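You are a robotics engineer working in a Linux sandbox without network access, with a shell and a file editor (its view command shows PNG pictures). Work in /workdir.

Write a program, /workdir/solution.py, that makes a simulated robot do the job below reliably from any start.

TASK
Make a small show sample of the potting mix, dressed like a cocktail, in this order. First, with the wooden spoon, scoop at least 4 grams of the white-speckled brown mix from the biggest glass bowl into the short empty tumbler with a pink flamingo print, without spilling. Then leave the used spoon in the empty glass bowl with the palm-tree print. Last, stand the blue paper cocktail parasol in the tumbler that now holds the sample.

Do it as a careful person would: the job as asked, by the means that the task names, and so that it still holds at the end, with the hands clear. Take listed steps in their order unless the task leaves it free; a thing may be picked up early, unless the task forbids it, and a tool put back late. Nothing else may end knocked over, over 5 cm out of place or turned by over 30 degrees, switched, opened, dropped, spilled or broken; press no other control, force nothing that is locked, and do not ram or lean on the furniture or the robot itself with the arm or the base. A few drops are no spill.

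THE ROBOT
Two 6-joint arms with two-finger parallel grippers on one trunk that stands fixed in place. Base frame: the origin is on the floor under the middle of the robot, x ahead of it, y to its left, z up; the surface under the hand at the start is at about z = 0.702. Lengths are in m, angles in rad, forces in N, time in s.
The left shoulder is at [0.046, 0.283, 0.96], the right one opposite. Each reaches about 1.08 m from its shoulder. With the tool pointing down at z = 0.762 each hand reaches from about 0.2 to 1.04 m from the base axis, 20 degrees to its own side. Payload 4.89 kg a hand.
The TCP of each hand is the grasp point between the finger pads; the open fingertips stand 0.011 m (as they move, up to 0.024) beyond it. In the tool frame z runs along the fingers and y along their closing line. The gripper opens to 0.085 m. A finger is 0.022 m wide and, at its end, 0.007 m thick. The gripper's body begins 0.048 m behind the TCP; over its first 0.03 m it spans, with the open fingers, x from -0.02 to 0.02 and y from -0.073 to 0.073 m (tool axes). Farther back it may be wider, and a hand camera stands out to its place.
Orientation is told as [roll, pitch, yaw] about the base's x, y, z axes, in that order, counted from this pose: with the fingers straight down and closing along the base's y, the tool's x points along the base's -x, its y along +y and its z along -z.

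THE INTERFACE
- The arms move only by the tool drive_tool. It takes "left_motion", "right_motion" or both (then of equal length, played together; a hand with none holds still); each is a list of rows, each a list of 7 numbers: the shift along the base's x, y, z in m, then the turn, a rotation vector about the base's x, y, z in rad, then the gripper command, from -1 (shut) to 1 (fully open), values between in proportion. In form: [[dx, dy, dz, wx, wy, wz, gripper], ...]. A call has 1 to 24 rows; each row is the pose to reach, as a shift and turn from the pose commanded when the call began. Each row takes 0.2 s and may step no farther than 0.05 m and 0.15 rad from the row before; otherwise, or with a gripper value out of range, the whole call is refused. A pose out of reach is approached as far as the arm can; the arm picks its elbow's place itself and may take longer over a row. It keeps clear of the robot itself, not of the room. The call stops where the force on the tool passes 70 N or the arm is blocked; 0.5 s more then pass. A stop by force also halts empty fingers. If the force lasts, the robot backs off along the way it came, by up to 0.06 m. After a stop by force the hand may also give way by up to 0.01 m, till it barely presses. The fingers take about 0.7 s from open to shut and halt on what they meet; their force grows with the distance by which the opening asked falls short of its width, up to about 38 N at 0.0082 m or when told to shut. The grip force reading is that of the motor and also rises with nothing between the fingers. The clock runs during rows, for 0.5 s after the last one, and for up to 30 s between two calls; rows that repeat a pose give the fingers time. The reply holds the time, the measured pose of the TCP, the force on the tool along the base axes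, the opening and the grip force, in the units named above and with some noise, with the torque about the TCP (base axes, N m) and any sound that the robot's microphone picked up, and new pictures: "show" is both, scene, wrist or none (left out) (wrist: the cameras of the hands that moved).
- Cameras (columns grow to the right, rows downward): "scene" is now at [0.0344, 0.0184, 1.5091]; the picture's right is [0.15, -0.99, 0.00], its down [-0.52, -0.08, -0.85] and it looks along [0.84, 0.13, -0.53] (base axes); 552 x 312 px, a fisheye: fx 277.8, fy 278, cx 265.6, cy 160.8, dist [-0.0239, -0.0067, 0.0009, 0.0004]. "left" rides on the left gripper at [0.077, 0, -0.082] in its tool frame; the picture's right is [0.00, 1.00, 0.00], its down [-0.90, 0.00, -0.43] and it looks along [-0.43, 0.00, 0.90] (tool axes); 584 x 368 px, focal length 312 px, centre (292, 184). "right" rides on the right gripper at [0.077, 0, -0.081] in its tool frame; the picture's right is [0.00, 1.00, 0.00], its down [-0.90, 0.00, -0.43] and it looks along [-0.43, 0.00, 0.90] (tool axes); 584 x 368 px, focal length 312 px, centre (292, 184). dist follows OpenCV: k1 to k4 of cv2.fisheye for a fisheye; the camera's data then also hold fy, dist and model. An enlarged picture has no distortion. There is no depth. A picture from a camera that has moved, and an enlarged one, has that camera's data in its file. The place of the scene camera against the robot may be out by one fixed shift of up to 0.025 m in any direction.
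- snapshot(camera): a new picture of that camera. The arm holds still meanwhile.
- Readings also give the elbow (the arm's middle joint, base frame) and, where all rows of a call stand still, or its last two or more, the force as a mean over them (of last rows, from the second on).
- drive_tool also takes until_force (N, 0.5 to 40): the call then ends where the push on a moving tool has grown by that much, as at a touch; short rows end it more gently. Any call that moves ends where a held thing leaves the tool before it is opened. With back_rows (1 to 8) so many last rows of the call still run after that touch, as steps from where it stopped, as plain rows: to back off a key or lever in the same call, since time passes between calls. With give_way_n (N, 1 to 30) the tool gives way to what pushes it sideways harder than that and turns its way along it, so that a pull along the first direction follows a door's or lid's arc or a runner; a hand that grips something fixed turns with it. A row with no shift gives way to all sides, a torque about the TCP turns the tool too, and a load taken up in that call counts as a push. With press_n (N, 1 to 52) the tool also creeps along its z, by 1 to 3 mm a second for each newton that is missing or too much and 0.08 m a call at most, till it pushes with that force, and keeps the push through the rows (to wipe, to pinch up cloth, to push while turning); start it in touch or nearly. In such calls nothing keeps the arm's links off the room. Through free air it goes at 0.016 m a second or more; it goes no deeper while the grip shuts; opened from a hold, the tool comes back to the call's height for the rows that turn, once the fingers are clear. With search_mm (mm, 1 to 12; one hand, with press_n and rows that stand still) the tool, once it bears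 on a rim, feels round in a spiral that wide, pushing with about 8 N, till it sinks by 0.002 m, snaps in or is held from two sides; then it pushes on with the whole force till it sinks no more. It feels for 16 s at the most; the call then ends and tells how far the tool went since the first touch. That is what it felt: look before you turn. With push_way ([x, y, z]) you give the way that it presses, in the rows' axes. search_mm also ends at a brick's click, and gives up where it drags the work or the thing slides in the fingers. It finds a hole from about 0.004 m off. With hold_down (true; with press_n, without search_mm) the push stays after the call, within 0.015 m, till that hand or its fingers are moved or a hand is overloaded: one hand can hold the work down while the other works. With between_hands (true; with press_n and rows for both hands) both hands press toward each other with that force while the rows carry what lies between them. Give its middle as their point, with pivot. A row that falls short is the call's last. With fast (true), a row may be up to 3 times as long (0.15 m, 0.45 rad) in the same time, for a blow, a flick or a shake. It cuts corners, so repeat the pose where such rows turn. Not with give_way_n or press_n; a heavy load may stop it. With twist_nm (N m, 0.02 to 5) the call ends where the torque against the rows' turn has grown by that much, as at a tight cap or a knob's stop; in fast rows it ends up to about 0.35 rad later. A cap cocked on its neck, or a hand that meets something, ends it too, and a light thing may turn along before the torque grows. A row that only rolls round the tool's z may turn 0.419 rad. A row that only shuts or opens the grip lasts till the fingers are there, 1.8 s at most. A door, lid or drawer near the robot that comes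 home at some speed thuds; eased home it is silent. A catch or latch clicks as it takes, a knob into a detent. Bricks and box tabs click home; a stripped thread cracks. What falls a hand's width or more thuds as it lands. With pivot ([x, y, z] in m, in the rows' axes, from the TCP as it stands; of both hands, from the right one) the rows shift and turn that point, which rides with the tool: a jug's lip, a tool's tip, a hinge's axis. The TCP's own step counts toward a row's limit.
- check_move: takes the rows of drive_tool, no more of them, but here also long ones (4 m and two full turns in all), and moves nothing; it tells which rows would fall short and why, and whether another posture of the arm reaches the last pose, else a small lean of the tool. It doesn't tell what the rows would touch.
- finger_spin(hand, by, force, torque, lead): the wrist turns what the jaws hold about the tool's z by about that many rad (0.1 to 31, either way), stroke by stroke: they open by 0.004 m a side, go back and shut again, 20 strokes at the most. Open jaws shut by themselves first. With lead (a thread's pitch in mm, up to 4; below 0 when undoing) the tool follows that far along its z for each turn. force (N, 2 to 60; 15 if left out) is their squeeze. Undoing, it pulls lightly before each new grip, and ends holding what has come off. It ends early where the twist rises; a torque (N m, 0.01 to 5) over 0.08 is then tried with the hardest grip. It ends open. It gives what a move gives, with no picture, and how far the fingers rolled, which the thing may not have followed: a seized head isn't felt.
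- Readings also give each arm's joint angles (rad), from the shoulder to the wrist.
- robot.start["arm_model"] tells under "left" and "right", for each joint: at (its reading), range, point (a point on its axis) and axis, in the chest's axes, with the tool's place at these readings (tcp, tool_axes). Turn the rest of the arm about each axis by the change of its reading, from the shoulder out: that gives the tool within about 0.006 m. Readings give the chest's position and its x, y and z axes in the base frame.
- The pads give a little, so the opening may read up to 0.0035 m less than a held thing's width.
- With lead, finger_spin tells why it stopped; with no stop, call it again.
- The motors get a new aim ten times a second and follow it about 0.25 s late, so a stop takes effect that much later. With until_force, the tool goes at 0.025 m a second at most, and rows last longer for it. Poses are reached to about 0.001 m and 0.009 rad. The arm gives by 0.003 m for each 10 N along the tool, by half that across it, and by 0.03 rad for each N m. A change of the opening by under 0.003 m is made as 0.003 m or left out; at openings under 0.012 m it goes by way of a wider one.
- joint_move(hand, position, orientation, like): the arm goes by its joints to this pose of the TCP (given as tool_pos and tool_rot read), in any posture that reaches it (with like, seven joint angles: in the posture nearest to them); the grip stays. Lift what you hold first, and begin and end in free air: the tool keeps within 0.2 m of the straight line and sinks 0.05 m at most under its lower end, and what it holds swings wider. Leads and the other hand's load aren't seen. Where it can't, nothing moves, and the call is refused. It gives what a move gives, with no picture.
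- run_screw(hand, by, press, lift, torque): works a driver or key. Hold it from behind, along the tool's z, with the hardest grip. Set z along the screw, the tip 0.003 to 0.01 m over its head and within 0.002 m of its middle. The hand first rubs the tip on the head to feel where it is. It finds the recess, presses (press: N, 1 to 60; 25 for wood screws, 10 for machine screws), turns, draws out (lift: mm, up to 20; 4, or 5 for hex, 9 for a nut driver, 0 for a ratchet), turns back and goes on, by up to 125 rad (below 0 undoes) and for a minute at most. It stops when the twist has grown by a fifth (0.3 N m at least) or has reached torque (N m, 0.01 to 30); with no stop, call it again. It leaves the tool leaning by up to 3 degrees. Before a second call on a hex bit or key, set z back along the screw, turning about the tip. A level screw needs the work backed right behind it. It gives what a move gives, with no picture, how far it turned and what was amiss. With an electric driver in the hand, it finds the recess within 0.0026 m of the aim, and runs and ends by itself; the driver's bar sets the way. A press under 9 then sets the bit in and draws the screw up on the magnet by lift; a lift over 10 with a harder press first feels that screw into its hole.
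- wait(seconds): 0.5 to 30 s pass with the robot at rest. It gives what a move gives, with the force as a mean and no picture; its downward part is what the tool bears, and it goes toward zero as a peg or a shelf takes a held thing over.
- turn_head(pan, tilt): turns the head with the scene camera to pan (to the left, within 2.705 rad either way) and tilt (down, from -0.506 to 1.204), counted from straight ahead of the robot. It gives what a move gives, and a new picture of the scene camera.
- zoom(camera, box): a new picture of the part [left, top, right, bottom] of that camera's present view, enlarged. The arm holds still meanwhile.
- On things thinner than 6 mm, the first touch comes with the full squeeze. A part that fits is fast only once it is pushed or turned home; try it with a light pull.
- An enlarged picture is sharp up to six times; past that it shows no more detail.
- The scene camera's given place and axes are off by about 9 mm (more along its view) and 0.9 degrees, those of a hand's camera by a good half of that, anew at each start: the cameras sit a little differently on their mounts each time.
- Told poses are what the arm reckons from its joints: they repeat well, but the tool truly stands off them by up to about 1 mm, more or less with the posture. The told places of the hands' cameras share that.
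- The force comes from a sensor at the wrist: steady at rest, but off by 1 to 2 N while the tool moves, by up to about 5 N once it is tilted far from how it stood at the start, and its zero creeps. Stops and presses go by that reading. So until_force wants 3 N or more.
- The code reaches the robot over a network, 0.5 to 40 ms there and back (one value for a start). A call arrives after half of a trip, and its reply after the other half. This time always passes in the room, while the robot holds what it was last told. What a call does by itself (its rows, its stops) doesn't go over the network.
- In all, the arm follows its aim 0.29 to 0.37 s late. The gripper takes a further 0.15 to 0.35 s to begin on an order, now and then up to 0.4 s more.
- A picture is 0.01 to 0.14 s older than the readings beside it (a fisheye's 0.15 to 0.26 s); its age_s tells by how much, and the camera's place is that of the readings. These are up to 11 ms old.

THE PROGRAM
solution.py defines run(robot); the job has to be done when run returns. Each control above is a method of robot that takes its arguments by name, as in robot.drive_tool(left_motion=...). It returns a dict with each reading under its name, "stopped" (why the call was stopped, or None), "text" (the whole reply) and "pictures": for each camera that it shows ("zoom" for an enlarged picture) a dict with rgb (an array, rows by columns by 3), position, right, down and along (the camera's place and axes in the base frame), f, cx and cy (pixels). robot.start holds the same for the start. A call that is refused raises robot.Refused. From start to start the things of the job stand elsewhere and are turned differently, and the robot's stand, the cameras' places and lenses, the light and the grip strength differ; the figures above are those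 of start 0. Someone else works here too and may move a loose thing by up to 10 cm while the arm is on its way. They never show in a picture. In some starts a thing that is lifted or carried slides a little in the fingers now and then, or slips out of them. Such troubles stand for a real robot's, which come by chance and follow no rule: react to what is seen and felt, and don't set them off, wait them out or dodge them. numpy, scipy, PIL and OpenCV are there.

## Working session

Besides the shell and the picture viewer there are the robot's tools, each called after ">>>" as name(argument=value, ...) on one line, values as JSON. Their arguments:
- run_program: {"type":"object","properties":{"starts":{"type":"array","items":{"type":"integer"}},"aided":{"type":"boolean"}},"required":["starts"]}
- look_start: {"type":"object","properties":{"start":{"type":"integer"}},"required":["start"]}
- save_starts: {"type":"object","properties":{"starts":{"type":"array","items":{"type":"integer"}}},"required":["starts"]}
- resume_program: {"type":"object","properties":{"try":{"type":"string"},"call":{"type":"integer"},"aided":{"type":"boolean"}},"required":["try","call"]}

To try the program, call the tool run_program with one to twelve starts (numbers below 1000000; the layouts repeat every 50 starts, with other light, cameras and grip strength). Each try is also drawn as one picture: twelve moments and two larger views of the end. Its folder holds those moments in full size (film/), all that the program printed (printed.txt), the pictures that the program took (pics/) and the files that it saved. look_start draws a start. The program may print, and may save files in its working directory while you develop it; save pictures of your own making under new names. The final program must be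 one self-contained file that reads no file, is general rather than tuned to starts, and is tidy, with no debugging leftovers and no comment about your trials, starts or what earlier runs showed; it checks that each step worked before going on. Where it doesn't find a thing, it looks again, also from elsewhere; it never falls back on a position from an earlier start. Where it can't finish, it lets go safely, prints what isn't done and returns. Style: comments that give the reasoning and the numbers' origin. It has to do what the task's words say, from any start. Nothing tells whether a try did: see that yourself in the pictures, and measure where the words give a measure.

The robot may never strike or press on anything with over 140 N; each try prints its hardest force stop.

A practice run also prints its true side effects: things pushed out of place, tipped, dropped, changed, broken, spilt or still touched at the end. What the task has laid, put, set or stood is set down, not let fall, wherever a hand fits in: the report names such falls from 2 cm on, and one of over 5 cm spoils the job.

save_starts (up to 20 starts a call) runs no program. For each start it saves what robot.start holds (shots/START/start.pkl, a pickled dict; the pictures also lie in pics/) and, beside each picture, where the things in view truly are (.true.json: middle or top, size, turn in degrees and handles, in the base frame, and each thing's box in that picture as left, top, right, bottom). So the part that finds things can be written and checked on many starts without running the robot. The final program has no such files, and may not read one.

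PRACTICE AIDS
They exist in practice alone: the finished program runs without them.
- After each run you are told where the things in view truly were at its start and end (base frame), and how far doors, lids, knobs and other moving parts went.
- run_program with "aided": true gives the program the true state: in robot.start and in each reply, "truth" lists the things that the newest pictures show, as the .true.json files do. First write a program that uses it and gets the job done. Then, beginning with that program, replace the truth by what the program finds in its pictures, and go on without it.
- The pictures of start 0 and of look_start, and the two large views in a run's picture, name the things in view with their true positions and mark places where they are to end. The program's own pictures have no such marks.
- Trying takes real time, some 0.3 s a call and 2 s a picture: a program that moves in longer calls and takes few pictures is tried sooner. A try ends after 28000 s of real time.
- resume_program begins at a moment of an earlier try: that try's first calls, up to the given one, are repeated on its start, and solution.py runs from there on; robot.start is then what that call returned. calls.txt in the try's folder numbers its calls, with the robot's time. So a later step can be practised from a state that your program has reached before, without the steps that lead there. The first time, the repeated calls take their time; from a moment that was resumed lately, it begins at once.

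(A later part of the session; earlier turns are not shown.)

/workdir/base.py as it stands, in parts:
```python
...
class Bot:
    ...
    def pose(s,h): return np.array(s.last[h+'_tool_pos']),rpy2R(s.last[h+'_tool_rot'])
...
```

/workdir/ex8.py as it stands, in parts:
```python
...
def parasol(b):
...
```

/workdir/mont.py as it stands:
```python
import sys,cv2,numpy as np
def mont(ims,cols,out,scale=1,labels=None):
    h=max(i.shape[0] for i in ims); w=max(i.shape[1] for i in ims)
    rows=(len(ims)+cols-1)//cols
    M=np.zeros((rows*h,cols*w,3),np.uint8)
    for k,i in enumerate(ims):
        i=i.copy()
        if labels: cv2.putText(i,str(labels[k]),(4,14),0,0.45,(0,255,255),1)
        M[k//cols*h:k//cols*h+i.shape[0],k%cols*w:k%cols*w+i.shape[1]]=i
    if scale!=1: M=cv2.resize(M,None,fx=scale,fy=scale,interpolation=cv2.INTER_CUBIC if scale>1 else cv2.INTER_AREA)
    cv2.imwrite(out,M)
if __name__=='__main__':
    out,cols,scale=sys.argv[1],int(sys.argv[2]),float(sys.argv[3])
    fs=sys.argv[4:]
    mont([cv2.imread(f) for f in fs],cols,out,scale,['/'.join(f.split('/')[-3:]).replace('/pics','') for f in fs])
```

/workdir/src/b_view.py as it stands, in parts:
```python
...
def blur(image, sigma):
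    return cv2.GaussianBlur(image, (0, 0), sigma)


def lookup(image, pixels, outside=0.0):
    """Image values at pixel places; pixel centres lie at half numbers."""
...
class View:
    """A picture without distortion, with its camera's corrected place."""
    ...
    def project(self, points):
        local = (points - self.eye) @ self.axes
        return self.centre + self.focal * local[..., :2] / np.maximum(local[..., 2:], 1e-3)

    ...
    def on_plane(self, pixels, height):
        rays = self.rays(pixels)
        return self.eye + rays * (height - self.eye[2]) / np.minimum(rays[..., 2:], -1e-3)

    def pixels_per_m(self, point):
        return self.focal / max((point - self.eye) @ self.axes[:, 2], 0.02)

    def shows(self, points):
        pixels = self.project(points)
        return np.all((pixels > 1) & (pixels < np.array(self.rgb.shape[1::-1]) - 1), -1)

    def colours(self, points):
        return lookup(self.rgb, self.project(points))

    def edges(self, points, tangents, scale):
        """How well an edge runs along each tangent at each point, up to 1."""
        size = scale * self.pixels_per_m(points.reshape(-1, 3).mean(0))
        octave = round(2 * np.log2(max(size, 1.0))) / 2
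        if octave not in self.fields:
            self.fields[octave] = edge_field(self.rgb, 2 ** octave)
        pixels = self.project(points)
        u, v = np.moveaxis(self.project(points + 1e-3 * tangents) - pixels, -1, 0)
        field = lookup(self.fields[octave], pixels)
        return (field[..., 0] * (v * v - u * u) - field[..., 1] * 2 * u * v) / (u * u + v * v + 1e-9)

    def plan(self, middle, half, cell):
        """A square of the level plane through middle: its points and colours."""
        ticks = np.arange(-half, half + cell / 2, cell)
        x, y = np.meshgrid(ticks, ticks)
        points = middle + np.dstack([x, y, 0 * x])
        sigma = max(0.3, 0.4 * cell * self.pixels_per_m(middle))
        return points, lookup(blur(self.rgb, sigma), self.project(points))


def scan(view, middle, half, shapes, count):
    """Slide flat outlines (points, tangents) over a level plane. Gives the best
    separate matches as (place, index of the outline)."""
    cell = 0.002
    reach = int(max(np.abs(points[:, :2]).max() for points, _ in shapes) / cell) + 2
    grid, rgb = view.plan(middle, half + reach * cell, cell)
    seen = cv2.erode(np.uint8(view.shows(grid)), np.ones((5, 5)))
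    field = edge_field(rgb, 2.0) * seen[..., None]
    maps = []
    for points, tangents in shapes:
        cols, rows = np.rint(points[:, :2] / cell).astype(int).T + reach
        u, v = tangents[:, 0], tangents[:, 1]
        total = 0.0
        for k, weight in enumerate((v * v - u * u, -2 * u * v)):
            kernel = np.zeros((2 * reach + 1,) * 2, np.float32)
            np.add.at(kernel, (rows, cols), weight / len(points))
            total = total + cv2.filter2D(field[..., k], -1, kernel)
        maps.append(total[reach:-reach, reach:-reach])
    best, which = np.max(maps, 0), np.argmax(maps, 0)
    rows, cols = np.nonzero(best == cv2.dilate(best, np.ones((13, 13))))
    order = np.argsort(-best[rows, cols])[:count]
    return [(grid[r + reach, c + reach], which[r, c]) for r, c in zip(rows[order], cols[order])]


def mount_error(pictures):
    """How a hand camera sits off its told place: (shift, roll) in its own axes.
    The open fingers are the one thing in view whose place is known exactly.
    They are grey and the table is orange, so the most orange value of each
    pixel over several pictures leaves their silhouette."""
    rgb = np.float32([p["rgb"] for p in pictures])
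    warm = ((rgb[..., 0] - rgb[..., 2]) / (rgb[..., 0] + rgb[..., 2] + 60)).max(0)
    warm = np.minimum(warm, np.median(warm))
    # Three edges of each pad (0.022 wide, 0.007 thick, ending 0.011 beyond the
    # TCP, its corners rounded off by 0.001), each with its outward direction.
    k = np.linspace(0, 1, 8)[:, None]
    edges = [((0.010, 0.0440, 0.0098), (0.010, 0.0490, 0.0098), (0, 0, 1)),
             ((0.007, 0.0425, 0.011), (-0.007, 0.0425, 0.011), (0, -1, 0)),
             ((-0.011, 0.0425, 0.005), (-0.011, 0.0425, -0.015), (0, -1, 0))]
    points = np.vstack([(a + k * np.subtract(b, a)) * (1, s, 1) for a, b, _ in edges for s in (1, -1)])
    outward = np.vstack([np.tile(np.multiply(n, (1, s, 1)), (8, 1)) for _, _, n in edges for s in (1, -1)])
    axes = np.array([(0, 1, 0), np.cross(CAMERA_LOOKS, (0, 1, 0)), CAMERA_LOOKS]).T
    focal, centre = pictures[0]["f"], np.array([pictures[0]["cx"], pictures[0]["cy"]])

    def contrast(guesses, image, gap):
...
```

View /workdir/view/a.png

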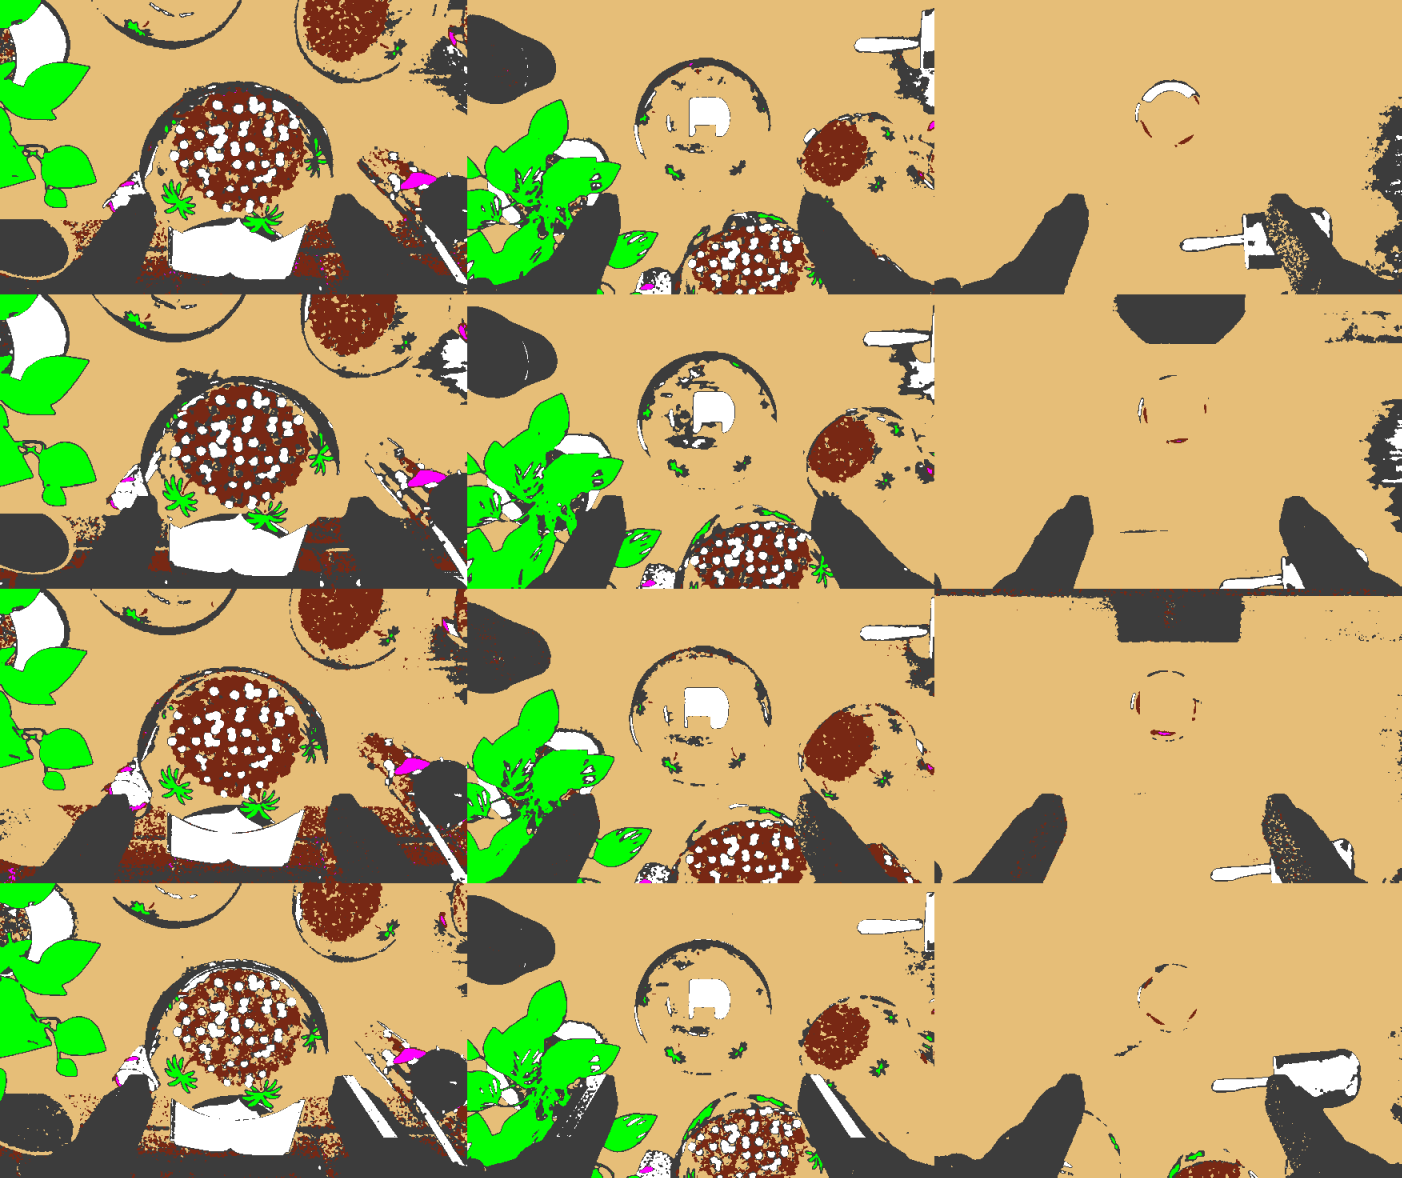

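```bash
cd /workdir && cat > src/a_head.py <<'E'
"""Scoop a sample of potting mix into the flamingo tumbler, leave the spoon in
the empty palm-tree bowl, and stand the paper parasol in the tumbler.

The right hand works the spoon and the left hand the parasol. Things are found
by fitting their outlines to pictures. A hand camera measures them first; the
head camera is then matched to those measurements and watches the work, since
things may be moved meanwhile and held things may slide or slip.

Lengths are in m and angles in rad. Sizes of things were measured in
pictures; sizes of the gripper come from the robot's description.
"""
import itertools
from collections import namedtuple
from functools import cached_property

import cv2
import numpy as np
from scipy.interpolate import PchipInterpolator
from scipy.optimize import least_squares
from scipy.spatial.transform import Rotation

deg = np.radians
UP = np.array([0.0, 0.0, 1.0])
TABLE = 0.702

# Glassware: the radius of the rim's middle line, the rim's height, and the
# radius of the floor, which lies 0.009 above the table in all of them.
Glass = namedtuple("Glass", "name radius rim floor")
BIG = Glass("big bowl", 0.1120, TABLE + 0.113, 0.060)
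EMPTY = Glass("empty bowl", 0.0835, TABLE + 0.081, 0.048)
SMALL = Glass("small bowl", 0.0705, TABLE + 0.073, 0.040)
TUMBLER = Glass("tumbler", 0.0350, TABLE + 0.085, 0.033)
FLOOR = TABLE + 0.009
MIX = TABLE + 0.063           # the surface of the mix in the big bowl
GRAIN = 0.011                 # a grain's diameter

SPOON_LENGTH = 0.299
SPOON_HEAD = (0.0425, 0.024)  # half axes of its oval head
HANDLE = 0.006                # half the handle's thickness

CANOPY = 0.030                # radius of the parasol's paper
KNOB_TOP = 0.018              # above the plane of the paper's edge
STICK_TIP = 0.082             # below that plane

# A hand's axes: z runs up the fingers, y along their closing line, and x away
# from the camera. At zero angles they are the base's axes.
OPEN = 0.085
FINGERTIP = 0.024             # beyond the TCP, when nearly shut
CAMERA_AT = np.array([-0.077, 0.0, 0.082])
CAMERA_AXES = np.array([(0, 1, 0), (0.902, 0, 0.432), (0.432, 0, -0.902)]).T


class GiveUp(Exception):
    """The job can't go on safely."""


class Slipped(Exception):
    """The held thing has left the fingers."""


# ---------------------------------------------------------------- geometry

# A pose is (x, y, z, heading, pitch, roll); a positive pitch dips its x axis.

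def pose_of(place=(0, 0, 0), heading=0.0, pitch=0.0, roll=0.0):
    return np.array([*place, heading, pitch, roll], float)


def turn_of(pose):
    return Rotation.from_euler("ZYX", pose[..., 3:])


def axes_of(pose):
    return turn_of(pose).as_matrix()


def compose(pose, step):
    """The pose that step, given in the axes of pose, leads to."""
    angles = (turn_of(pose) * turn_of(step)).as_euler("ZYX")
    return np.concatenate([pose[..., :3] + turn_of(pose).apply(step[..., :3]), angles], -1)


def inverse(pose):
    back = turn_of(pose).inv()
    return np.concatenate([-back.apply(pose[..., :3]), back.as_euler("ZYX")], -1)


def raised(pose, by):
    return pose + pose_of(by * UP)


def unit(v):
    v = np.asarray(v, float)
    return v / np.linalg.norm(v, axis=-1, keepdims=True)


def level(heading):
    """The horizontal unit vector with this heading."""
    return np.array([np.cos(heading), np.sin(heading), 0.0])


def at(place, height):
    return np.array([place[0], place[1], height])


def apart(a, b):
    """Distance on the table's plan."""
    return float(np.hypot(a[0] - b[0], a[1] - b[1]))


def circle(radius, count=72):
    """Points and tangents of a level circle about the origin."""
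    angles = np.arange(count) * 2 * np.pi / count
    c, s = np.cos(angles), np.sin(angles)
    return radius * np.stack([c, s, 0 * c], -1), np.stack([-s, c, 0 * c], -1)


def square(half, cell):
    """A grid of points on a level square about the origin."""
    x, y = np.meshgrid(*[np.arange(-half, half + cell / 2, cell)] * 2)
    return np.dstack([x, y, 0 * x])


def disc(radius):
    points = square(radius, radius / 50)
    return points[np.linalg.norm(points, axis=-1) < radius]


def climb(score, start, steps, halvings=3):
    """Pattern search for the best score; score takes many guesses at once."""
    best, steps = np.array(start, float), np.array(steps, float)
    moves = np.array(list(itertools.product(*[(0, -1, 1) if s else (0,) for s in steps])))
    for _ in range(halvings + 1):
        for _ in range(8):
            scores = score(best + moves * steps)
            pick = int(np.argmax(scores))
            best = best + moves[pick] * steps
            if pick == 0:
                break
        steps = steps / 2
    return best, float(scores[pick])


E
python3 - <<'E'
s=open('/workdir/src/b_view.py').read()
a=s.index('    def colours(self'); b=s.index('    def edges(self')
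s=s[:a]+'''    @cached_property
    def masks(self):
        """Pixels by colour, from log ratios that shadows don't change. Wood,
        glare and all, has red/green at 0.7 of green/blue; what its pixels show
        beyond that is the camera's colour cast, and is taken off."""
        r, g, b = np.moveaxis(np.log(blur(self.rgb, 0.7) + 8.0), -1, 0)
        rg, gb = r - g, g - b
        red = rg - 0.7 * gb
        red -= np.median(np.append(red[(abs(gb - 0.45) < 0.15) & (abs(red) < 0.15)], 0))
        masks = dict(wood=(abs(red) < 0.1) & (gb > 0.1),
                     brown=(red > 0.1) & (gb > 0.03),
                     pink=(red > 0.2) & (gb < 0.03),
                     green=(red < -0.25) & (gb > 0.15),
                     blue=(rg < -0.7) & (gb < -0.2),
                     white=(abs(rg) < 0.15) & (abs(gb) < 0.15) & (g > np.median(g) + 0.2))
        return {name: np.float32(mask) for name, mask in masks.items()}

    def has(self, colour, points):
        """For each point, whether the picture shows this colour at its place."""
        return lookup(self.masks[colour], self.project(points))

'''+s[b:]
a=s.index('    def plan(self'); b=s.index('def scan(')
s=s[:a].rstrip()+'\n\n\n'+s[b:]
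s=s.replace("""    grid, rgb = view.plan(middle, half + reach * cell, cell)
""","""    grid = middle + square(half + reach * cell, cell)
    sigma = max(0.3, 0.4 * cell * view.pixels_per_m(middle))
    rgb = lookup(blur(view.rgb, sigma), view.project(grid))
""")
a=s.index('    edges = [((')
s=s[:a]+'''    edges = [((-0.010, 0.0440, -0.0098), (-0.010, 0.0490, -0.0098), (0, 0, -1)),
             ((-0.007, 0.0425, -0.011), (0.007, 0.0425, -0.011), (0, -1, 0)),
             ((0.011, 0.0425, -0.005), (0.011, 0.0425, 0.015), (0, -1, 0))]
    sides = [(1, 1, 1), (1, -1, 1)]
    points = np.vstack([np.linspace(a, b, 8) * s for a, b, _ in edges for s in sides])
    outward = np.vstack([np.tile(n, (8, 1)) * s for _, _, n in edges for s in sides])
    focal, centre = pictures[0]["f"], np.array([pictures[0]["cx"], pictures[0]["cy"]])

    def contrast(guesses, image, gap):
        def shade(hand_points):
            local = ((hand_points - CAMERA_AT) @ CAMERA_AXES - guesses[:, None, :3]) @ axes_of(guesses)
            return lookup(image, centre + focal * local[..., :2] / local[..., 2:]).mean(1)
        return shade(points + gap * outward) - shade(points - gap * outward)

    error = pose_of()
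    for sigma, gap, roll in ((8, 0.003, 0), (3, 0.001, 0), (1.2, 0.0004, 0.004)):
        image = blur(warm, sigma)
        error, _ = climb(lambda g: contrast(g, image, gap), error, [gap, gap, gap, roll, 0, 0])
    return error


def head_error(eye, seen, measured):
    """The (turn, shift) of the head camera that puts the seen points' rays
    through the measured points, and the largest miss that remains."""
    def misfit(x):
        offsets = measured - eye - x[3:]
        rays = Rotation.from_rotvec(x[:3]).apply(unit(seen - eye))
        misses = offsets - rays * np.linalg.norm(offsets, axis=1, keepdims=True)
        # Each term in units of its usual size: 1 mm for a measurement, and the
        # robot's stated errors for the camera's axes and place.
        return np.r_[misses.ravel() / 0.001, x[:3] / deg(0.9), x[3:] / 0.017]

    fit = least_squares(misfit, np.zeros(6))
    miss = 0.001 * np.abs(fit.fun[:-6]).max()
    return (Rotation.from_rotvec(fit.x[:3]).as_matrix(), fit.x[3:]), miss


'''
s=s.replace("    k = np.linspace(0, 1, 8)[:, None]\n","")
s=s.replace('''"""How a hand camera sits off its told place: (shift, roll) in its own axes.''','''"""How a hand camera sits off its told place, as a pose in its own axes.''')
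open('/workdir/src/b_view.py','w').write(s)
E
cat > src/c_things.py <<'E'
# ---------------------------------------------------------------- glassware

def fit_rim(view, glass, place):
    """Refine the middle of a rim. Gives it, and how much of the rim shows."""
    points, tangents = circle(glass.radius)
    best = at(place, glass.rim)
    for scale in (0.005, 0.0025):
        best, quality = climb(lambda g: view.edges(g[:, None] + points, tangents, scale).mean(1),
                              best, [scale / 2, scale / 2, 0])
    return best, quality


def find_rims(view, glass, place, half, count=4):
    """Rims of this size near a place, as (middle, quality), the best first."""
    peaks = scan(view, at(place, glass.rim), half, [circle(glass.radius, 120)], count)
    return sorted((fit_rim(view, glass, p) for p, _ in peaks), key=lambda fit: -fit[1])


def print_share(view, glass, middle, colour):
    """The share of the glass's wall that shows this colour."""
    wall = [at(middle, FLOOR + k * (glass.rim - FLOOR))
            + circle(glass.floor + np.sqrt(k) * (glass.radius - glass.floor), 120)[0]
            for k in np.linspace(0.2, 0.9, 20)]
    return view.has(colour, np.array(wall)).mean()


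def is_described(view, glass, middle):
    """Whether the glass at this place is the one that the task describes."""
    if glass is BIG:
        mix = at(middle, MIX) + disc(0.07)
        return view.has("brown", mix).mean() > 0.25 and view.has("white", mix).mean() > 0.03
    empty = view.has("wood", at(middle, FLOOR) + disc(glass.floor)).mean() > 0.5
    return empty and print_share(view, glass, middle, "green" if glass is EMPTY else "pink") > 0.015


def count_grains(view, middle):
    """A count of the grains in the tumbler, seen from above, that errs low:
    hidden grains are missed, and white ones, which look like glints, left out."""
    share = view.has("brown", at(middle, FLOOR + GRAIN) + disc(TUMBLER.floor)).mean()
    return share * (2 * TUMBLER.floor / GRAIN) ** 2


# ---------------------------------------------------------------- spoon

# The spoon's pose is that of its tip, on the handle's middle line. Its x axis
# points out of the tip, and the head's hollow faces along its z axis.

def spoon_point(pose, back=SPOON_LENGTH / 2):
    """The point of the handle's middle line this far behind the tip."""
    return pose[:3] - back * axes_of(pose)[:, 0]


def spoon_outline(poses, eye, length=SPOON_LENGTH):
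    """Silhouette points and tangents for many poses, seen from eye."""
    axes = axes_of(poses).transpose(0, 2, 1)
    tip, along = poses[:, None, :3], axes[:, :1]
    a, b = SPOON_HEAD
    angles = np.linspace(-2.8, 2.8, 40)  # the neck takes the rest of the oval
    c, s = np.cos(angles), np.sin(angles)
    points = [tip + np.stack([a * (c - 1), b * s, 0 * c + 0.002], -1) @ axes]
    tangents = [unit(np.stack([-a * s, b * c, 0 * c], -1)) @ axes]
    back = np.arange(0.09, length - 0.008, 0.01)[:, None]
    middle = tip - back * along
    # The handle widens from 0.011 at the neck to 0.013 at its end.
    side = unit(np.cross(along, middle - eye)) * (0.0049 + 0.0054 * back)
    for sign in (1, -1):
        points.append(middle + sign * side)
        tangents.append(np.broadcast_to(along, middle.shape))
    return np.concatenate(points, 1), np.concatenate(tangents, 1)


def spoon_match(views, poses, scale):
    return np.mean([v.edges(*spoon_outline(poses, v.eye), scale).mean(1) for v in views], 0)


def fit_spoon(views, pose):
    """Refine the pose of a resting spoon; gives it and the fit's quality. Its
    height and pitch stay as they are unless there are two views to tell them."""
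    to_tip = pose_of((SPOON_LENGTH / 2, 0, 0))
    best = compose(pose, -to_tip)
    free = len(views) > 1
    for scale in (0.005, 0.002):
        steps = scale * np.array([0.5, 0.5, 0.5 * free, 4, 4 * free, 0])
        best, quality = climb(lambda g: spoon_match(views, compose(g, to_tip), scale), best, steps)
    return compose(best, to_tip), quality


def find_spoons(view, place, half, glass=None):
    """Spoons near a place, as (pose, quality), the best first: lying on the
    table, or else leaning in a glass. The head and neck are looked for first."""
    # On the table the deep head lifts the tip a little. In a bowl the handle
    # leans on the rim, and the head rests on the floor or on the mix.
    height, pitch = {None: (TABLE + 0.012, -deg(1)), BIG: (MIX + 0.008, deg(22)),
                     EMPTY: (FLOOR + 0.025, deg(29))}[glass]
    to_tip = pose_of((SPOON_HEAD[0], 0, 0))
    poses = compose(np.array([pose_of(heading=h, pitch=pitch) for h in deg(np.arange(0, 360, 7.5))]), to_tip)
    middle = at(place, height)
    shapes = []
    for points, tangents in zip(*spoon_outline(poses, view.eye - middle, 0.14)):
        flat, ahead = (view.on_plane(view.project(middle + p), height) - middle
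                       for p in (points, points + 1e-3 * tangents))
        shapes.append((flat, unit(ahead - flat)))
    fits = [fit_spoon([view], poses[k] + pose_of(p)) for p, k in scan(view, middle, half, shapes, 5)]
    return sorted(fits, key=lambda fit: -fit[1])


def spoon_hold(back, lean, depth):
    """The hand's pose in the spoon's axes: it grips this far behind the tip,
    leans toward the handle's end, and has the handle depth beyond its TCP."""
    back, lean, depth = np.broadcast_arrays(back, lean, depth)
    return np.stack([-back - depth * np.sin(lean), 0 * back, depth * np.cos(lean),
                     0 * back, -lean, 0 * back], -1)


def fit_hold(view, hand, hold):
    """Refine (back, lean, depth) of the spoon in the hand; gives them and the
    fit's quality. The pads allow no other movement."""
    for scale in (0.005, 0.002):
        hold, quality = climb(lambda g: spoon_match([view], compose(hand, inverse(spoon_hold(*g.T))), scale),
                              hold, [scale / 2, scale * 4, scale / 4])
    return hold, quality


# ---------------------------------------------------------------- parasol

# The parasol's pose is that of the middle of its paper's edge; its z axis runs
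# up the stick.

def canopy_edge(view):
    """Pixels on the outer edge of the largest blue patch, or None."""
    patches, _ = cv2.findContours(
        cv2.morphologyEx(np.uint8(view.masks["blue"]), cv2.MORPH_CLOSE, np.ones((5, 5))),
        cv2.RETR_EXTERNAL, cv2.CHAIN_APPROX_NONE)
    edge = max(patches, key=cv2.contourArea, default=None)
    if edge is None or cv2.contourArea(edge) < 150:
        return None
    # Fingers in front of the paper only cut notches into it: those are left out.
    hull = cv2.convexHull(edge)
    edge = edge[:, 0].astype(float)
    return edge[[cv2.pointPolygonTest(hull, tuple(p), True) < 1.5 for p in edge]] + 0.5


def guess_canopy(view, edge):
    """A rough pose from one view: the paper's width tells its distance."""
    pixel, radius = cv2.minEnclosingCircle(np.float32(edge))
    return pose_of(view.eye + view.rays(pixel) * CANOPY * view.focal / radius)


def fit_canopy(views, pose):
    """Refine the parasol's pose. Gives it and the usual miss of the paper's
    edge, which is endless where a view shows no paper. One view can't tell
    which way it leans, so that is only fitted to two or more."""
    edges = [canopy_edge(view) for view in views]
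    if any(edge is None for edge in edges):
        return pose, np.inf
    rays = np.vstack([view.rays(edge) for view, edge in zip(views, edges)])
    eyes = np.vstack([np.tile(view.eye, (len(edge), 1)) for view, edge in zip(views, edges)])
    free = np.eye(6)[[0, 1, 2, 4, 5] if len(views) > 1 else [0, 1, 2]]

    def misfit(x):
        guess = pose + x @ free
        axis, offsets = axes_of(guess)[:, 2], eyes - guess[:3]
        hits = offsets - rays * ((offsets @ axis) / (rays @ axis))[:, None]
        return np.linalg.norm(hits, axis=1) - CANOPY

    rough = least_squares(misfit, np.zeros(len(free)))
    fit = least_squares(misfit, rough.x, loss="cauchy", f_scale=0.0005)
    return pose + fit.x @ free, float(np.median(np.abs(fit.fun)))


E
cat > lib.py <<'E'
import glob,pickle,time,sys
exec(''.join(open(f).read() for f in sorted(glob.glob('/workdir/src/[a-y]_*.py'))))
from mont import mont
def ld(r,n): return pickle.load(open(f'/workdir/runs/{r}/{n}.pkl','rb'))
def tru(p,name):
    ts=[t for t in (p.get('truth') or []) if t['name']==name]
    return min(ts,key=lambda t:t['centre'][0]) if ts else None
TN,MN,BN,SN,PN='flamingo tumbler','medium palm-print bowl','big palm-print bowl','wooden spoon','paper cocktail parasol'
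def hview(p,err,hand=None):
    if hand is None: ax=np.array([p[k] for k in('right','down','along')]).T
    else: ax=axes_of(hpose(p,hand))@CAMERA_AXES
    return View(p,ax@axes_of(err)@ax.T,ax@err[:3])
def hpose(p,h): return np.r_[p['last'][h+'_tool_pos'],p['last'][h+'_tool_rot'][::-1]]
def tspoon(t):
    c,h=np.array(t['centre']),np.array(t['handles'][0]); return c,h
def draw(v,P,im=None,col=(0,255,0),s=1):
    im=cv2.resize(np.uint8(v.rgb[:,:,::-1]),None,fx=s,fy=s,interpolation=cv2.INTER_CUBIC) if im is None else im
    for u in v.project(np.asarray(P).reshape(-1,3))*s:
        if np.abs(u).max()<5000: cv2.circle(im,(int(u[0]),int(u[1])),1,col,-1)
    return im
def wrap(a): return (a+np.pi)%(2*np.pi)-np.pi
np.set_printoptions(suppress=True,linewidth=200,precision=3)
E
cat > t.py <<'E'
from lib import *
mm=lambda x:np.round(np.array(x)*1000,1)
for r in ['019_start3','019_start60','019_start111']:
    P={n:ld(r,n) for n in('cB','cM','cT','cS')}
    err=mount_error(list(P.values())); n,f=ld(r,'hnear'),ld(r,'hfar'); H=ld(r,'head'); meas=[];seen=[]
    for k,g,name,hp in(('cB',BIG,BN,f),('cM',EMPTY,MN,f),('cT',TUMBLER,TN,n)):
        c=np.array(tru(P[k],name)['centre']); meas.append(find_rims(hview(P[k],err),g,c,0.1)[0][0]); v=View(hp); s=find_rims(v,g,c,0.06)[0][0]; seen.append(s)
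        print(g.name,is_described(v,g,s),'green %.3f pink %.3f wood %.2f'%(print_share(v,g,s,'green'),print_share(v,g,s,'pink'),v.has('wood',at(s,FLOOR)+disc(g.floor)).mean()),end=' | ')
    c=tru(P['cS'],SN)['centre']; a=find_spoons(hview(P['cS'],err),c,0.2)[0][0]; b=find_spoons(View(n),c,0.2)[0][0]
    for k in(0.04,0.25): meas.append(spoon_point(a,k)); seen.append(spoon_point(b,k))
    he,miss=head_error(View(n).eye,np.array(seen),np.array(meas)); print('\n',r,mm(he[1]),np.degrees(Rotation.from_matrix(he[0]).as_rotvec()),'miss',mm(miss))
    for k,g,name in(('hfar',BIG,BN),('hB',BIG,BN),('hL',BIG,BN),('hM',EMPTY,MN),('hM2',EMPTY,MN),('hs2',EMPTY,MN),('hT0',TUMBLER,TN),('hT1',TUMBLER,TN),('hk5',TUMBLER,TN)):
        p=ld(r,k); c=np.array(tru(p,name)['centre']); F=find_rims(View(p,*he),g,c,0.12); print(k,mm(F[0][0]-c)[:2],'%.2f %.2f'%(F[0][1],F[1][1]),end='; ')
    print()
    for k in('hB','hload0','hload1','hT0','hT1','hT2','hT3','hM'):
        p=ld(r,k); h0=np.array([p['H']['L'],p['H']['A'],p['H']['PAD']]); hand=hpose(p,'right'); h,q=fit_hold(View(p,*he),hand,h0); sp=compose(hand,inverse(spoon_hold(*h))); c,hd=tspoon(tru(p,SN))
        print('  ',k,mm(h[0]),np.degrees(h[1]).round(1),mm(h[2]),'q %.2f'%q,'centre',mm((c-sp[:3])@axes_of(sp)+[0.1495,0,0]),'handle',mm((hd-sp[:3])@axes_of(sp)+[0.2095,0,0]))
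    for ks,g in((('hL','oL'),BIG),(('hM2',),EMPTY),(('hs2','s2'),None)):
        vs=[View(ld(r,k),*he) if k[0]=='h' else hview(ld(r,k),err) for k in ks]; c,hd=tspoon(tru(ld(r,ks[0]),SN))
        F=find_spoons(vs[0],c,0.2,g); sp,q=fit_spoon(vs,F[0][0])
        print('  ',ks,'q %.2f %.2f -> %.2f'%(F[0][1],F[1][1],q),np.degrees(sp[3:5]).round(1),'centre',mm((c-sp[:3])@axes_of(sp)+[0.1495,0,0]),'handle',mm((hd-sp[:3])@axes_of(sp)+[0.2095,0,0]))
    el=mount_error([ld(r,k) for k in('cnt','v3')]); p=ld(r,'cntz'); v=hview(p,el,'left'); c=np.array(tru(p,TN)['centre']); m,q=find_rims(v,TUMBLER,c,0.03)[0]; print('  count',mm(m-c)[:2],count_grains(v,m),mm(el[:3]))
    vh=View(f,*he); g=guess_canopy(vh,canopy_edge(vh)); c=np.array(tru(ld(r,'k0z'),PN)['centre']); ax=unit([-0.465,-0.04,0.884]); print('  canopy guess',mm(g[:3]-c-0.032*ax))
    for ks in(('hfar','k0z'),('k0z','k1z'),('hfar','v3','k0z','k1z')):
        vs=[vh if k[0]=='h' else hview(ld(r,k),el,'left') for k in ks]; pz,miss=fit_canopy(vs,g); print('  ',ks,mm((pz[:3]-c)@axes_of(pz)),axes_of(pz)[:,2],mm(miss))
    for k in('k0z','k1z','k2z'):
        p1,miss=fit_canopy([hview(ld(r,k),el,'left')],pz); print('  ',k,mm((p1[:3]-c)@axes_of(pz)),mm(miss),end='')
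    print()
E
python3 t.py
```

```text
big bowl True green 0.144 pink 0.001 wood 0.33 | empty bowl True green 0.109 pink 0.000 wood 0.95 | tumbler False green 0.000 pink 0.036 wood 0.50 | 
 019_start3 [  6.   26.4 -25.4] [-0.173 -2.176 -0.18 ] miss 6.2
hfar [-0.4  1.2] 0.48 0.23; hB [-1.4  0.3] 0.39 0.19; hL [-1.4  0.6] 0.33 0.17; hM [2.6 2. ] 0.53 0.11; hM2 [2.  2.2] 0.55 0.16; hs2 [2.3 2.5] 0.44 0.10; hT0 [4.9 0.9] 0.68 0.14; hT1 [5.2 0.4] 0.53 0.14; hk5 [5.1 0.9] 0.39 0.21; 
   hB 226.6 28.8 33.2 q 0.39 centre [-9.7  0.4  9.2] handle [-9.5  0.4  8.5]
   hload0 148.9 35.7 6.9 q 0.17 centre [-3.  -0.  -0.9] handle [-2.8  0.  -2.6]
   hload1 144.8 32.8 12.8 q 0.21 centre [-2.3  0.2  4.4] handle [-2.1  0.3  5.8]
   hT0 165.5 29.4 0.4 q 0.12 centre [-16.9   0.3  -5.4] handle [-16.2   0.   -1.2]
   hT1 150.3 38.0 15.0 q 0.17 centre [-10.3  -0.2   5.5] handle [-8.8  0.2  1.6]
   hT2 137.4 29.6 18.3 q 0.07 centre [ 2.9 -0.5  9.6] handle [ 3.2 -0.5 14.5]
   hT3 156.1 27.3 -1.7 q 0.12 centre [-7.  -0.1 -7.1] handle [-5.9  0.3 -0.4]
   hM 147.9 32.6 13.2 q 0.26 centre [-5.5 -0.3  5.2] handle [-5.1 -0.1  6.4]
   ('hL', 'oL') q 0.21 0.18 -> 0.11 [163.5  24.4] centre [233.5  41.5 124.9] handle [328.4  73.1 161.6]
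   ('hM2',) q 0.34 0.24 -> 0.34 [27.1 29. ] centre [2.5 1.3 1.5] handle [2.1 3.1 3.5]
   ('hs2', 's2') q 0.49 0.23 -> 0.39 [93.1 -1.7] centre [2.  0.3 0.4] handle [2.9 0.5 0.2]
  count [ 0.  -1.1] 9.0386095 [ 0.  -5.4  3.1]
  canopy guess [-58.1  -7.2  36.4]
   ('hfar', 'k0z') [-3.1 -1.  40.4] [-0.455 -0.039  0.89 ] 0.2
   ('k0z', 'k1z') [ 2.9 -0.  34.3] [-0.566 -0.064  0.822] 0.5
   ('hfar', 'v3', 'k0z', 'k1z') [ 3.4  0.1 33.6] [-0.576 -0.071  0.814] 0.5
   k0z [ 3.4 -0.2 34.8] 0.4   k1z [ 3.   0.4 33.7] 0.5   k2z [ 2.8  0.7 34. ] 0.3
big bowl True green 0.151 pink 0.000 wood 0.32 | empty bowl True green 0.126 pink 0.000 wood 0.93 | tumbler True green 0.000 pink 0.052 wood 0.83 | 
 019_start60 [ 5.5 -8.5  3.2] [ 0.805 -0.861 -0.055] miss 1.9
hfar [-1.7  0.9] 0.50 0.20; hB [-2.2  0.9] 0.35 0.21; hL [-2.3  1.4] 0.37 0.18; hM [0.5 0.5] 0.55 0.12; hM2 [0.  0.2] 0.59 0.14; hs2 [0.  0.3] 0.63 0.15; hT0 [ 0.  -1.5] 0.70 0.22; hT1 [ 0.3 -1.6] 0.49 0.17; hk5 [ 0.  -1.5] 0.65 0.28; 
   hB 226.2 30.1 28.3 q 0.39 centre [-7.1  1.2  5.5] handle [-6.3  0.   3.5]
   hload0 143.4 34.0 11.7 q 0.24 centre [-3.9 -0.1  2.3] handle [-2.8 -0.4  1.3]
   hload1 141.8 33.5 12.3 q 0.23 centre [-2.3  0.   2.7] handle [-1.2 -0.1  2.3]
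   hT0 140.2 34.1 12.5 q 0.20 centre [-1.1  0.   2.7] handle [-0.5 -0.6  2.8]
   hT1 140.8 33.6 12.3 q 0.24 centre [-1.7 -0.6  2.5] handle [-0.4 -0.1  2.9]
   hT2 140.8 34.1 12.2 q 0.20 centre [-1.1 -0.1  2.5] handle [-1.  -0.2  2.4]
   hT3 144.1 37.2 6.4 q 0.22 centre [-1.2 -0.7 -2.4] handle [-0.3 -0.3 -5.8]
   hM 138.7 32.7 14.6 q 0.26 centre [-5.  -0.3  4.5] handle [-4.1 -0.3  4.7]
   ('hL', 'oL') q 0.19 0.17 -> 0.13 [169.   35.7] centre [172.3  48.9 160.8] handle [260.4  78.6 204.4]
   ('hM2',) q 0.36 0.27 -> 0.36 [24.1 29. ] centre [-2.2 -2.4 -1.1] handle [-1.8 -3.8 -3.2]
   ('hs2', 's2') q 0.59 0.36 -> 0.46 [87.8  0. ] centre [ 0.8 -0.1 -0.9] handle [ 0.7  0.7 -2.9]
  count [ 0.8 -0.3] 11.950884 [0.8 1.8 0.3]
  canopy guess [-91.8 -19.3  66.4]
   ('hfar', 'k0z') [-94.7  84.3 234.7] [-0.406 -0.432  0.806] 0.0
   ('k0z', 'k1z') [206.5   2.1 134.1] [-0.968 -0.027 -0.251] 0.0
   ('hfar', 'v3', 'k0z', 'k1z') [-64.2  42.6 154.1] [-0.391 -0.401  0.828] 2.0
   k0z [-101.5   75.6  236.4] 0.0   k1z [-64.1  42.6 154.1] 0.0   k2z [-57.3  39.2 133.7] 0.0
big bowl True green 0.175 pink 0.000 wood 0.38 | empty bowl True green 0.101 pink 0.000 wood 0.93 | tumbler True green 0.000 pink 0.031 wood 0.93 | 
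 019_start111 [-11.8  17.9 -25.2] [-2.049 -1.781 -0.424] miss 4.0
hfar [-0.6  1.8] 0.46 0.21; hB [-1.4  0.4] 0.35 0.20; hL [-1.3 -0. ] 0.35 0.15; hM [2.2 1.8] 0.53 0.10; hM2 [2.3 1.5] 0.57 0.14; hs2 [2.3 1.8] 0.61 0.21; hT0 [ 2.5 -0.5] 0.66 0.15; hT1 [ 3.4 -1.1] 0.48 0.13; hk5 [ 2.9 -0.3] 0.40 0.20; 
   hB 231.0 29.7 34.8 q 0.39 centre [-15.1   0.6  11.6] handle [-14.3  -0.2   9.8]
   hload0 147.0 32.2 12.4 q 0.23 centre [-4.9 -0.1  5.3] handle [-4.7  0.4  6.1]
   hload1 146.8 32.5 12.4 q 0.28 centre [-4.4 -0.6  5. ] handle [-4.2 -0.3  6.6]
   hT0 152.4 33.5 4.2 q 0.14 centre [-5.5 -0.4 -2.1] handle [-5.3  0.5 -2.3]
   hT1 151.3 30.8 3.7 q 0.24 centre [-4.4 -0.4 -2.5] handle [-4.4 -0.2 -0. ]
   hT2 168.6 37.4 3.9 q 0.14 centre [-22.2  -0.1  -2.6] handle [-21.1   0.7  -6.9]
   hT3 151.2 33.5 2.2 q 0.15 centre [-3.1 -0.1 -4. ] handle [-3.2  0.7 -3.8]
   hM 155.7 36.4 3.4 q 0.19 centre [-8.7 -0.5 -2.8] handle [-8.2 -0.4 -5.4]
   ('hL', 'oL') q 0.20 0.19 -> 0.14 [171.2  -0.1] centre [225.3  33.2  36.5] handle [333.7  60.9  56.4]
   ('hM2',) q 0.34 0.22 -> 0.34 [25.1 29. ] centre [0.6 0.  0.5] handle [1.2 0.1 0.7]
   ('hs2', 's2') q 0.47 0.34 -> 0.41 [87.9 -3.3] centre [ 2.7 -0.4  3.6] handle [2.6 0.3 5. ]
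  count [-1.2  0. ] 6.705899 [ 4.9 -1.7  1.2]
  canopy guess [-75.2 -12.2  44.1]
   ('hfar', 'k0z') [-68.3  89.9 240.6] [-0.511 -0.415  0.753] 0.0
   ('k0z', 'k1z') [201.6 -14.1 139.1] [-0.964  0.126 -0.235] 0.1
   ('hfar', 'v3', 'k0z', 'k1z') [-90.4  90.7  99.2] [-0.175 -0.717  0.675] 0.4
   k0z [-159.3  150.5  160.3] 0.0   k1z [-90.4  90.8  99.2] 0.0   k2z [-83.1  80.   84.5] 0.0
```

```bash
cd /workdir && cat > t2.py <<'E'
from lib import *
mm=lambda x:np.round(np.array(x)*1000,1)
def calib(r,verbose=True):
    P={n:ld(r,n) for n in('cB','cM','cT','cS')}
    err=mount_error(list(P.values())); n,f=ld(r,'hnear'),ld(r,'hfar'); meas=[]
    G=(('cB',BIG,BN,f),('cM',EMPTY,MN,f),('cT',TUMBLER,TN,n))
    for k,g,name,hp in G: meas.append(find_rims(hview(P[k],err),g,tru(P[k],name)['centre'],0.1)[0][0])
    c=tru(P['cS'],SN)['centre']; a=find_spoons(hview(P['cS'],err),c,0.2)[0][0]
    for k in(0.04,0.25): meas.append(spoon_point(a,k))
    he=(np.eye(3),np.zeros(3)); eye=np.array(n['position'])
    for it in range(3):
        seen=[find_rims(View(hp,*he),g,m,0.06)[0][0] for (k,g,name,hp),m in zip(G,meas)]
        b=find_spoons(View(n,*he),c,0.2)[0][0]; seen+=[spoon_point(b,k) for k in(0.04,0.25)]
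        if verbose: print('   ',mm(np.array(seen)-meas)[:,:2].ravel())
        seen=(np.array(seen)-eye-he[1])@he[0]+eye
        he,miss=head_error(eye,seen,np.array(meas))
        if verbose: print(r,mm(he[1]),np.degrees(Rotation.from_matrix(he[0]).as_rotvec()),'miss',mm(miss))
    return err,he
def true_spoon(p,hand):
    c,hd=tspoon(tru(p,SN)); u=unit(c-hd); return pose_of(c+0.1495*u,np.arctan2(u[1],u[0]),-np.arcsin(u[2]))
if __name__=='__main__':
  ims=[]
  for r in ['019_start3','019_start60','019_start111']:
    err,he=calib(r)
    if r!='019_start60': continue
    for k in('hB','hload1','hT0','hT3','hM','hL'):
        p=ld(r,k); v=View(p,*he); sp=true_spoon(p,None); ims.append(draw(v,spoon_outline(sp[None],v.eye)[0]))
    p=ld(r,'hfar'); v=View(p,*he); e=canopy_edge(v); print(v.focal,cv2.minEnclosingCircle(np.float32(e)))
  cv2.imwrite('view/a.png',np.vstack([np.hstack([cv2.resize(i,(552,552)) for i in ims[:3]]),np.hstack([cv2.resize(i,(552,552)) for i in ims[3:]])]))
E
python3 t2.py
```

```text
    [-36.  -20.  -26.9 -21.4 -21.9 -24.8 -27.9 -25.4 -36.5 -25.8]
019_start3 [  6.   25.9 -25.3] [-0.141 -2.171 -0.17 ] miss 6.2
    [-1.5 -0.5  1.7  2.   3.8  0.   1.9 -2.7  4.1 -2.6]
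019_start3 [ 2.4 10.2 -8.2] [ 1.268 -1.722 -0.11 ] miss 1.6
    [-1.1  0.2 -0.2  1.7  0.4  0.2 -0.2  1.3 -9.   1. ]
019_start3 [  2.3  23.1 -20.3] [ 0.085 -2.185 -0.081] miss 4.4
    [-34.   -0.3 -23.4   2.9 -21.1  -1.8 -24.3  -0.6 -20.2  -0.7]
019_start60 [ 5.5 -8.5  3.2] [ 0.805 -0.861 -0.055] miss 1.9
    [-0.7  1.2  0.8  1.5 -0.3 -0.5 -0.9  1.3  0.8  1.3]
019_start60 [ 6.1 -2.8  5.2] [ 0.477 -0.759 -0.31 ] miss 0.7
    [-0.5 -0.6  1.   0.3 -0.3 -0.3 -0.9  0.4  0.6  0.4]
019_start60 [ 6.8 -2.7  7.4] [ 0.467 -0.642 -0.299] miss 0.7
892.2 ((113.0, 217.0), 28.504484176635742)
    [-10.2  12.4  -3.7  12.6   0.4   8.   -6.1  11.3 -13.8  11.7]
019_start111 [-11.6  18.  -25.2] [-2.052 -1.774 -0.437] miss 4.0
    [-0.2 -0.2  2.9  1.7  2.9 -1.1 -1.1 -1.8 -5.  -1.6]
019_start111 [-13.7  14.2 -26.3] [-1.738 -1.941 -0.372] miss 3.9
    [ 0.8  0.8  2.9  2.5  2.8 -0.9 -0.9 -0.7 -5.2 -0.5]
019_start111 [-14.2  14.5 -27.2] [-1.756 -2.001 -0.404] miss 3.8
```

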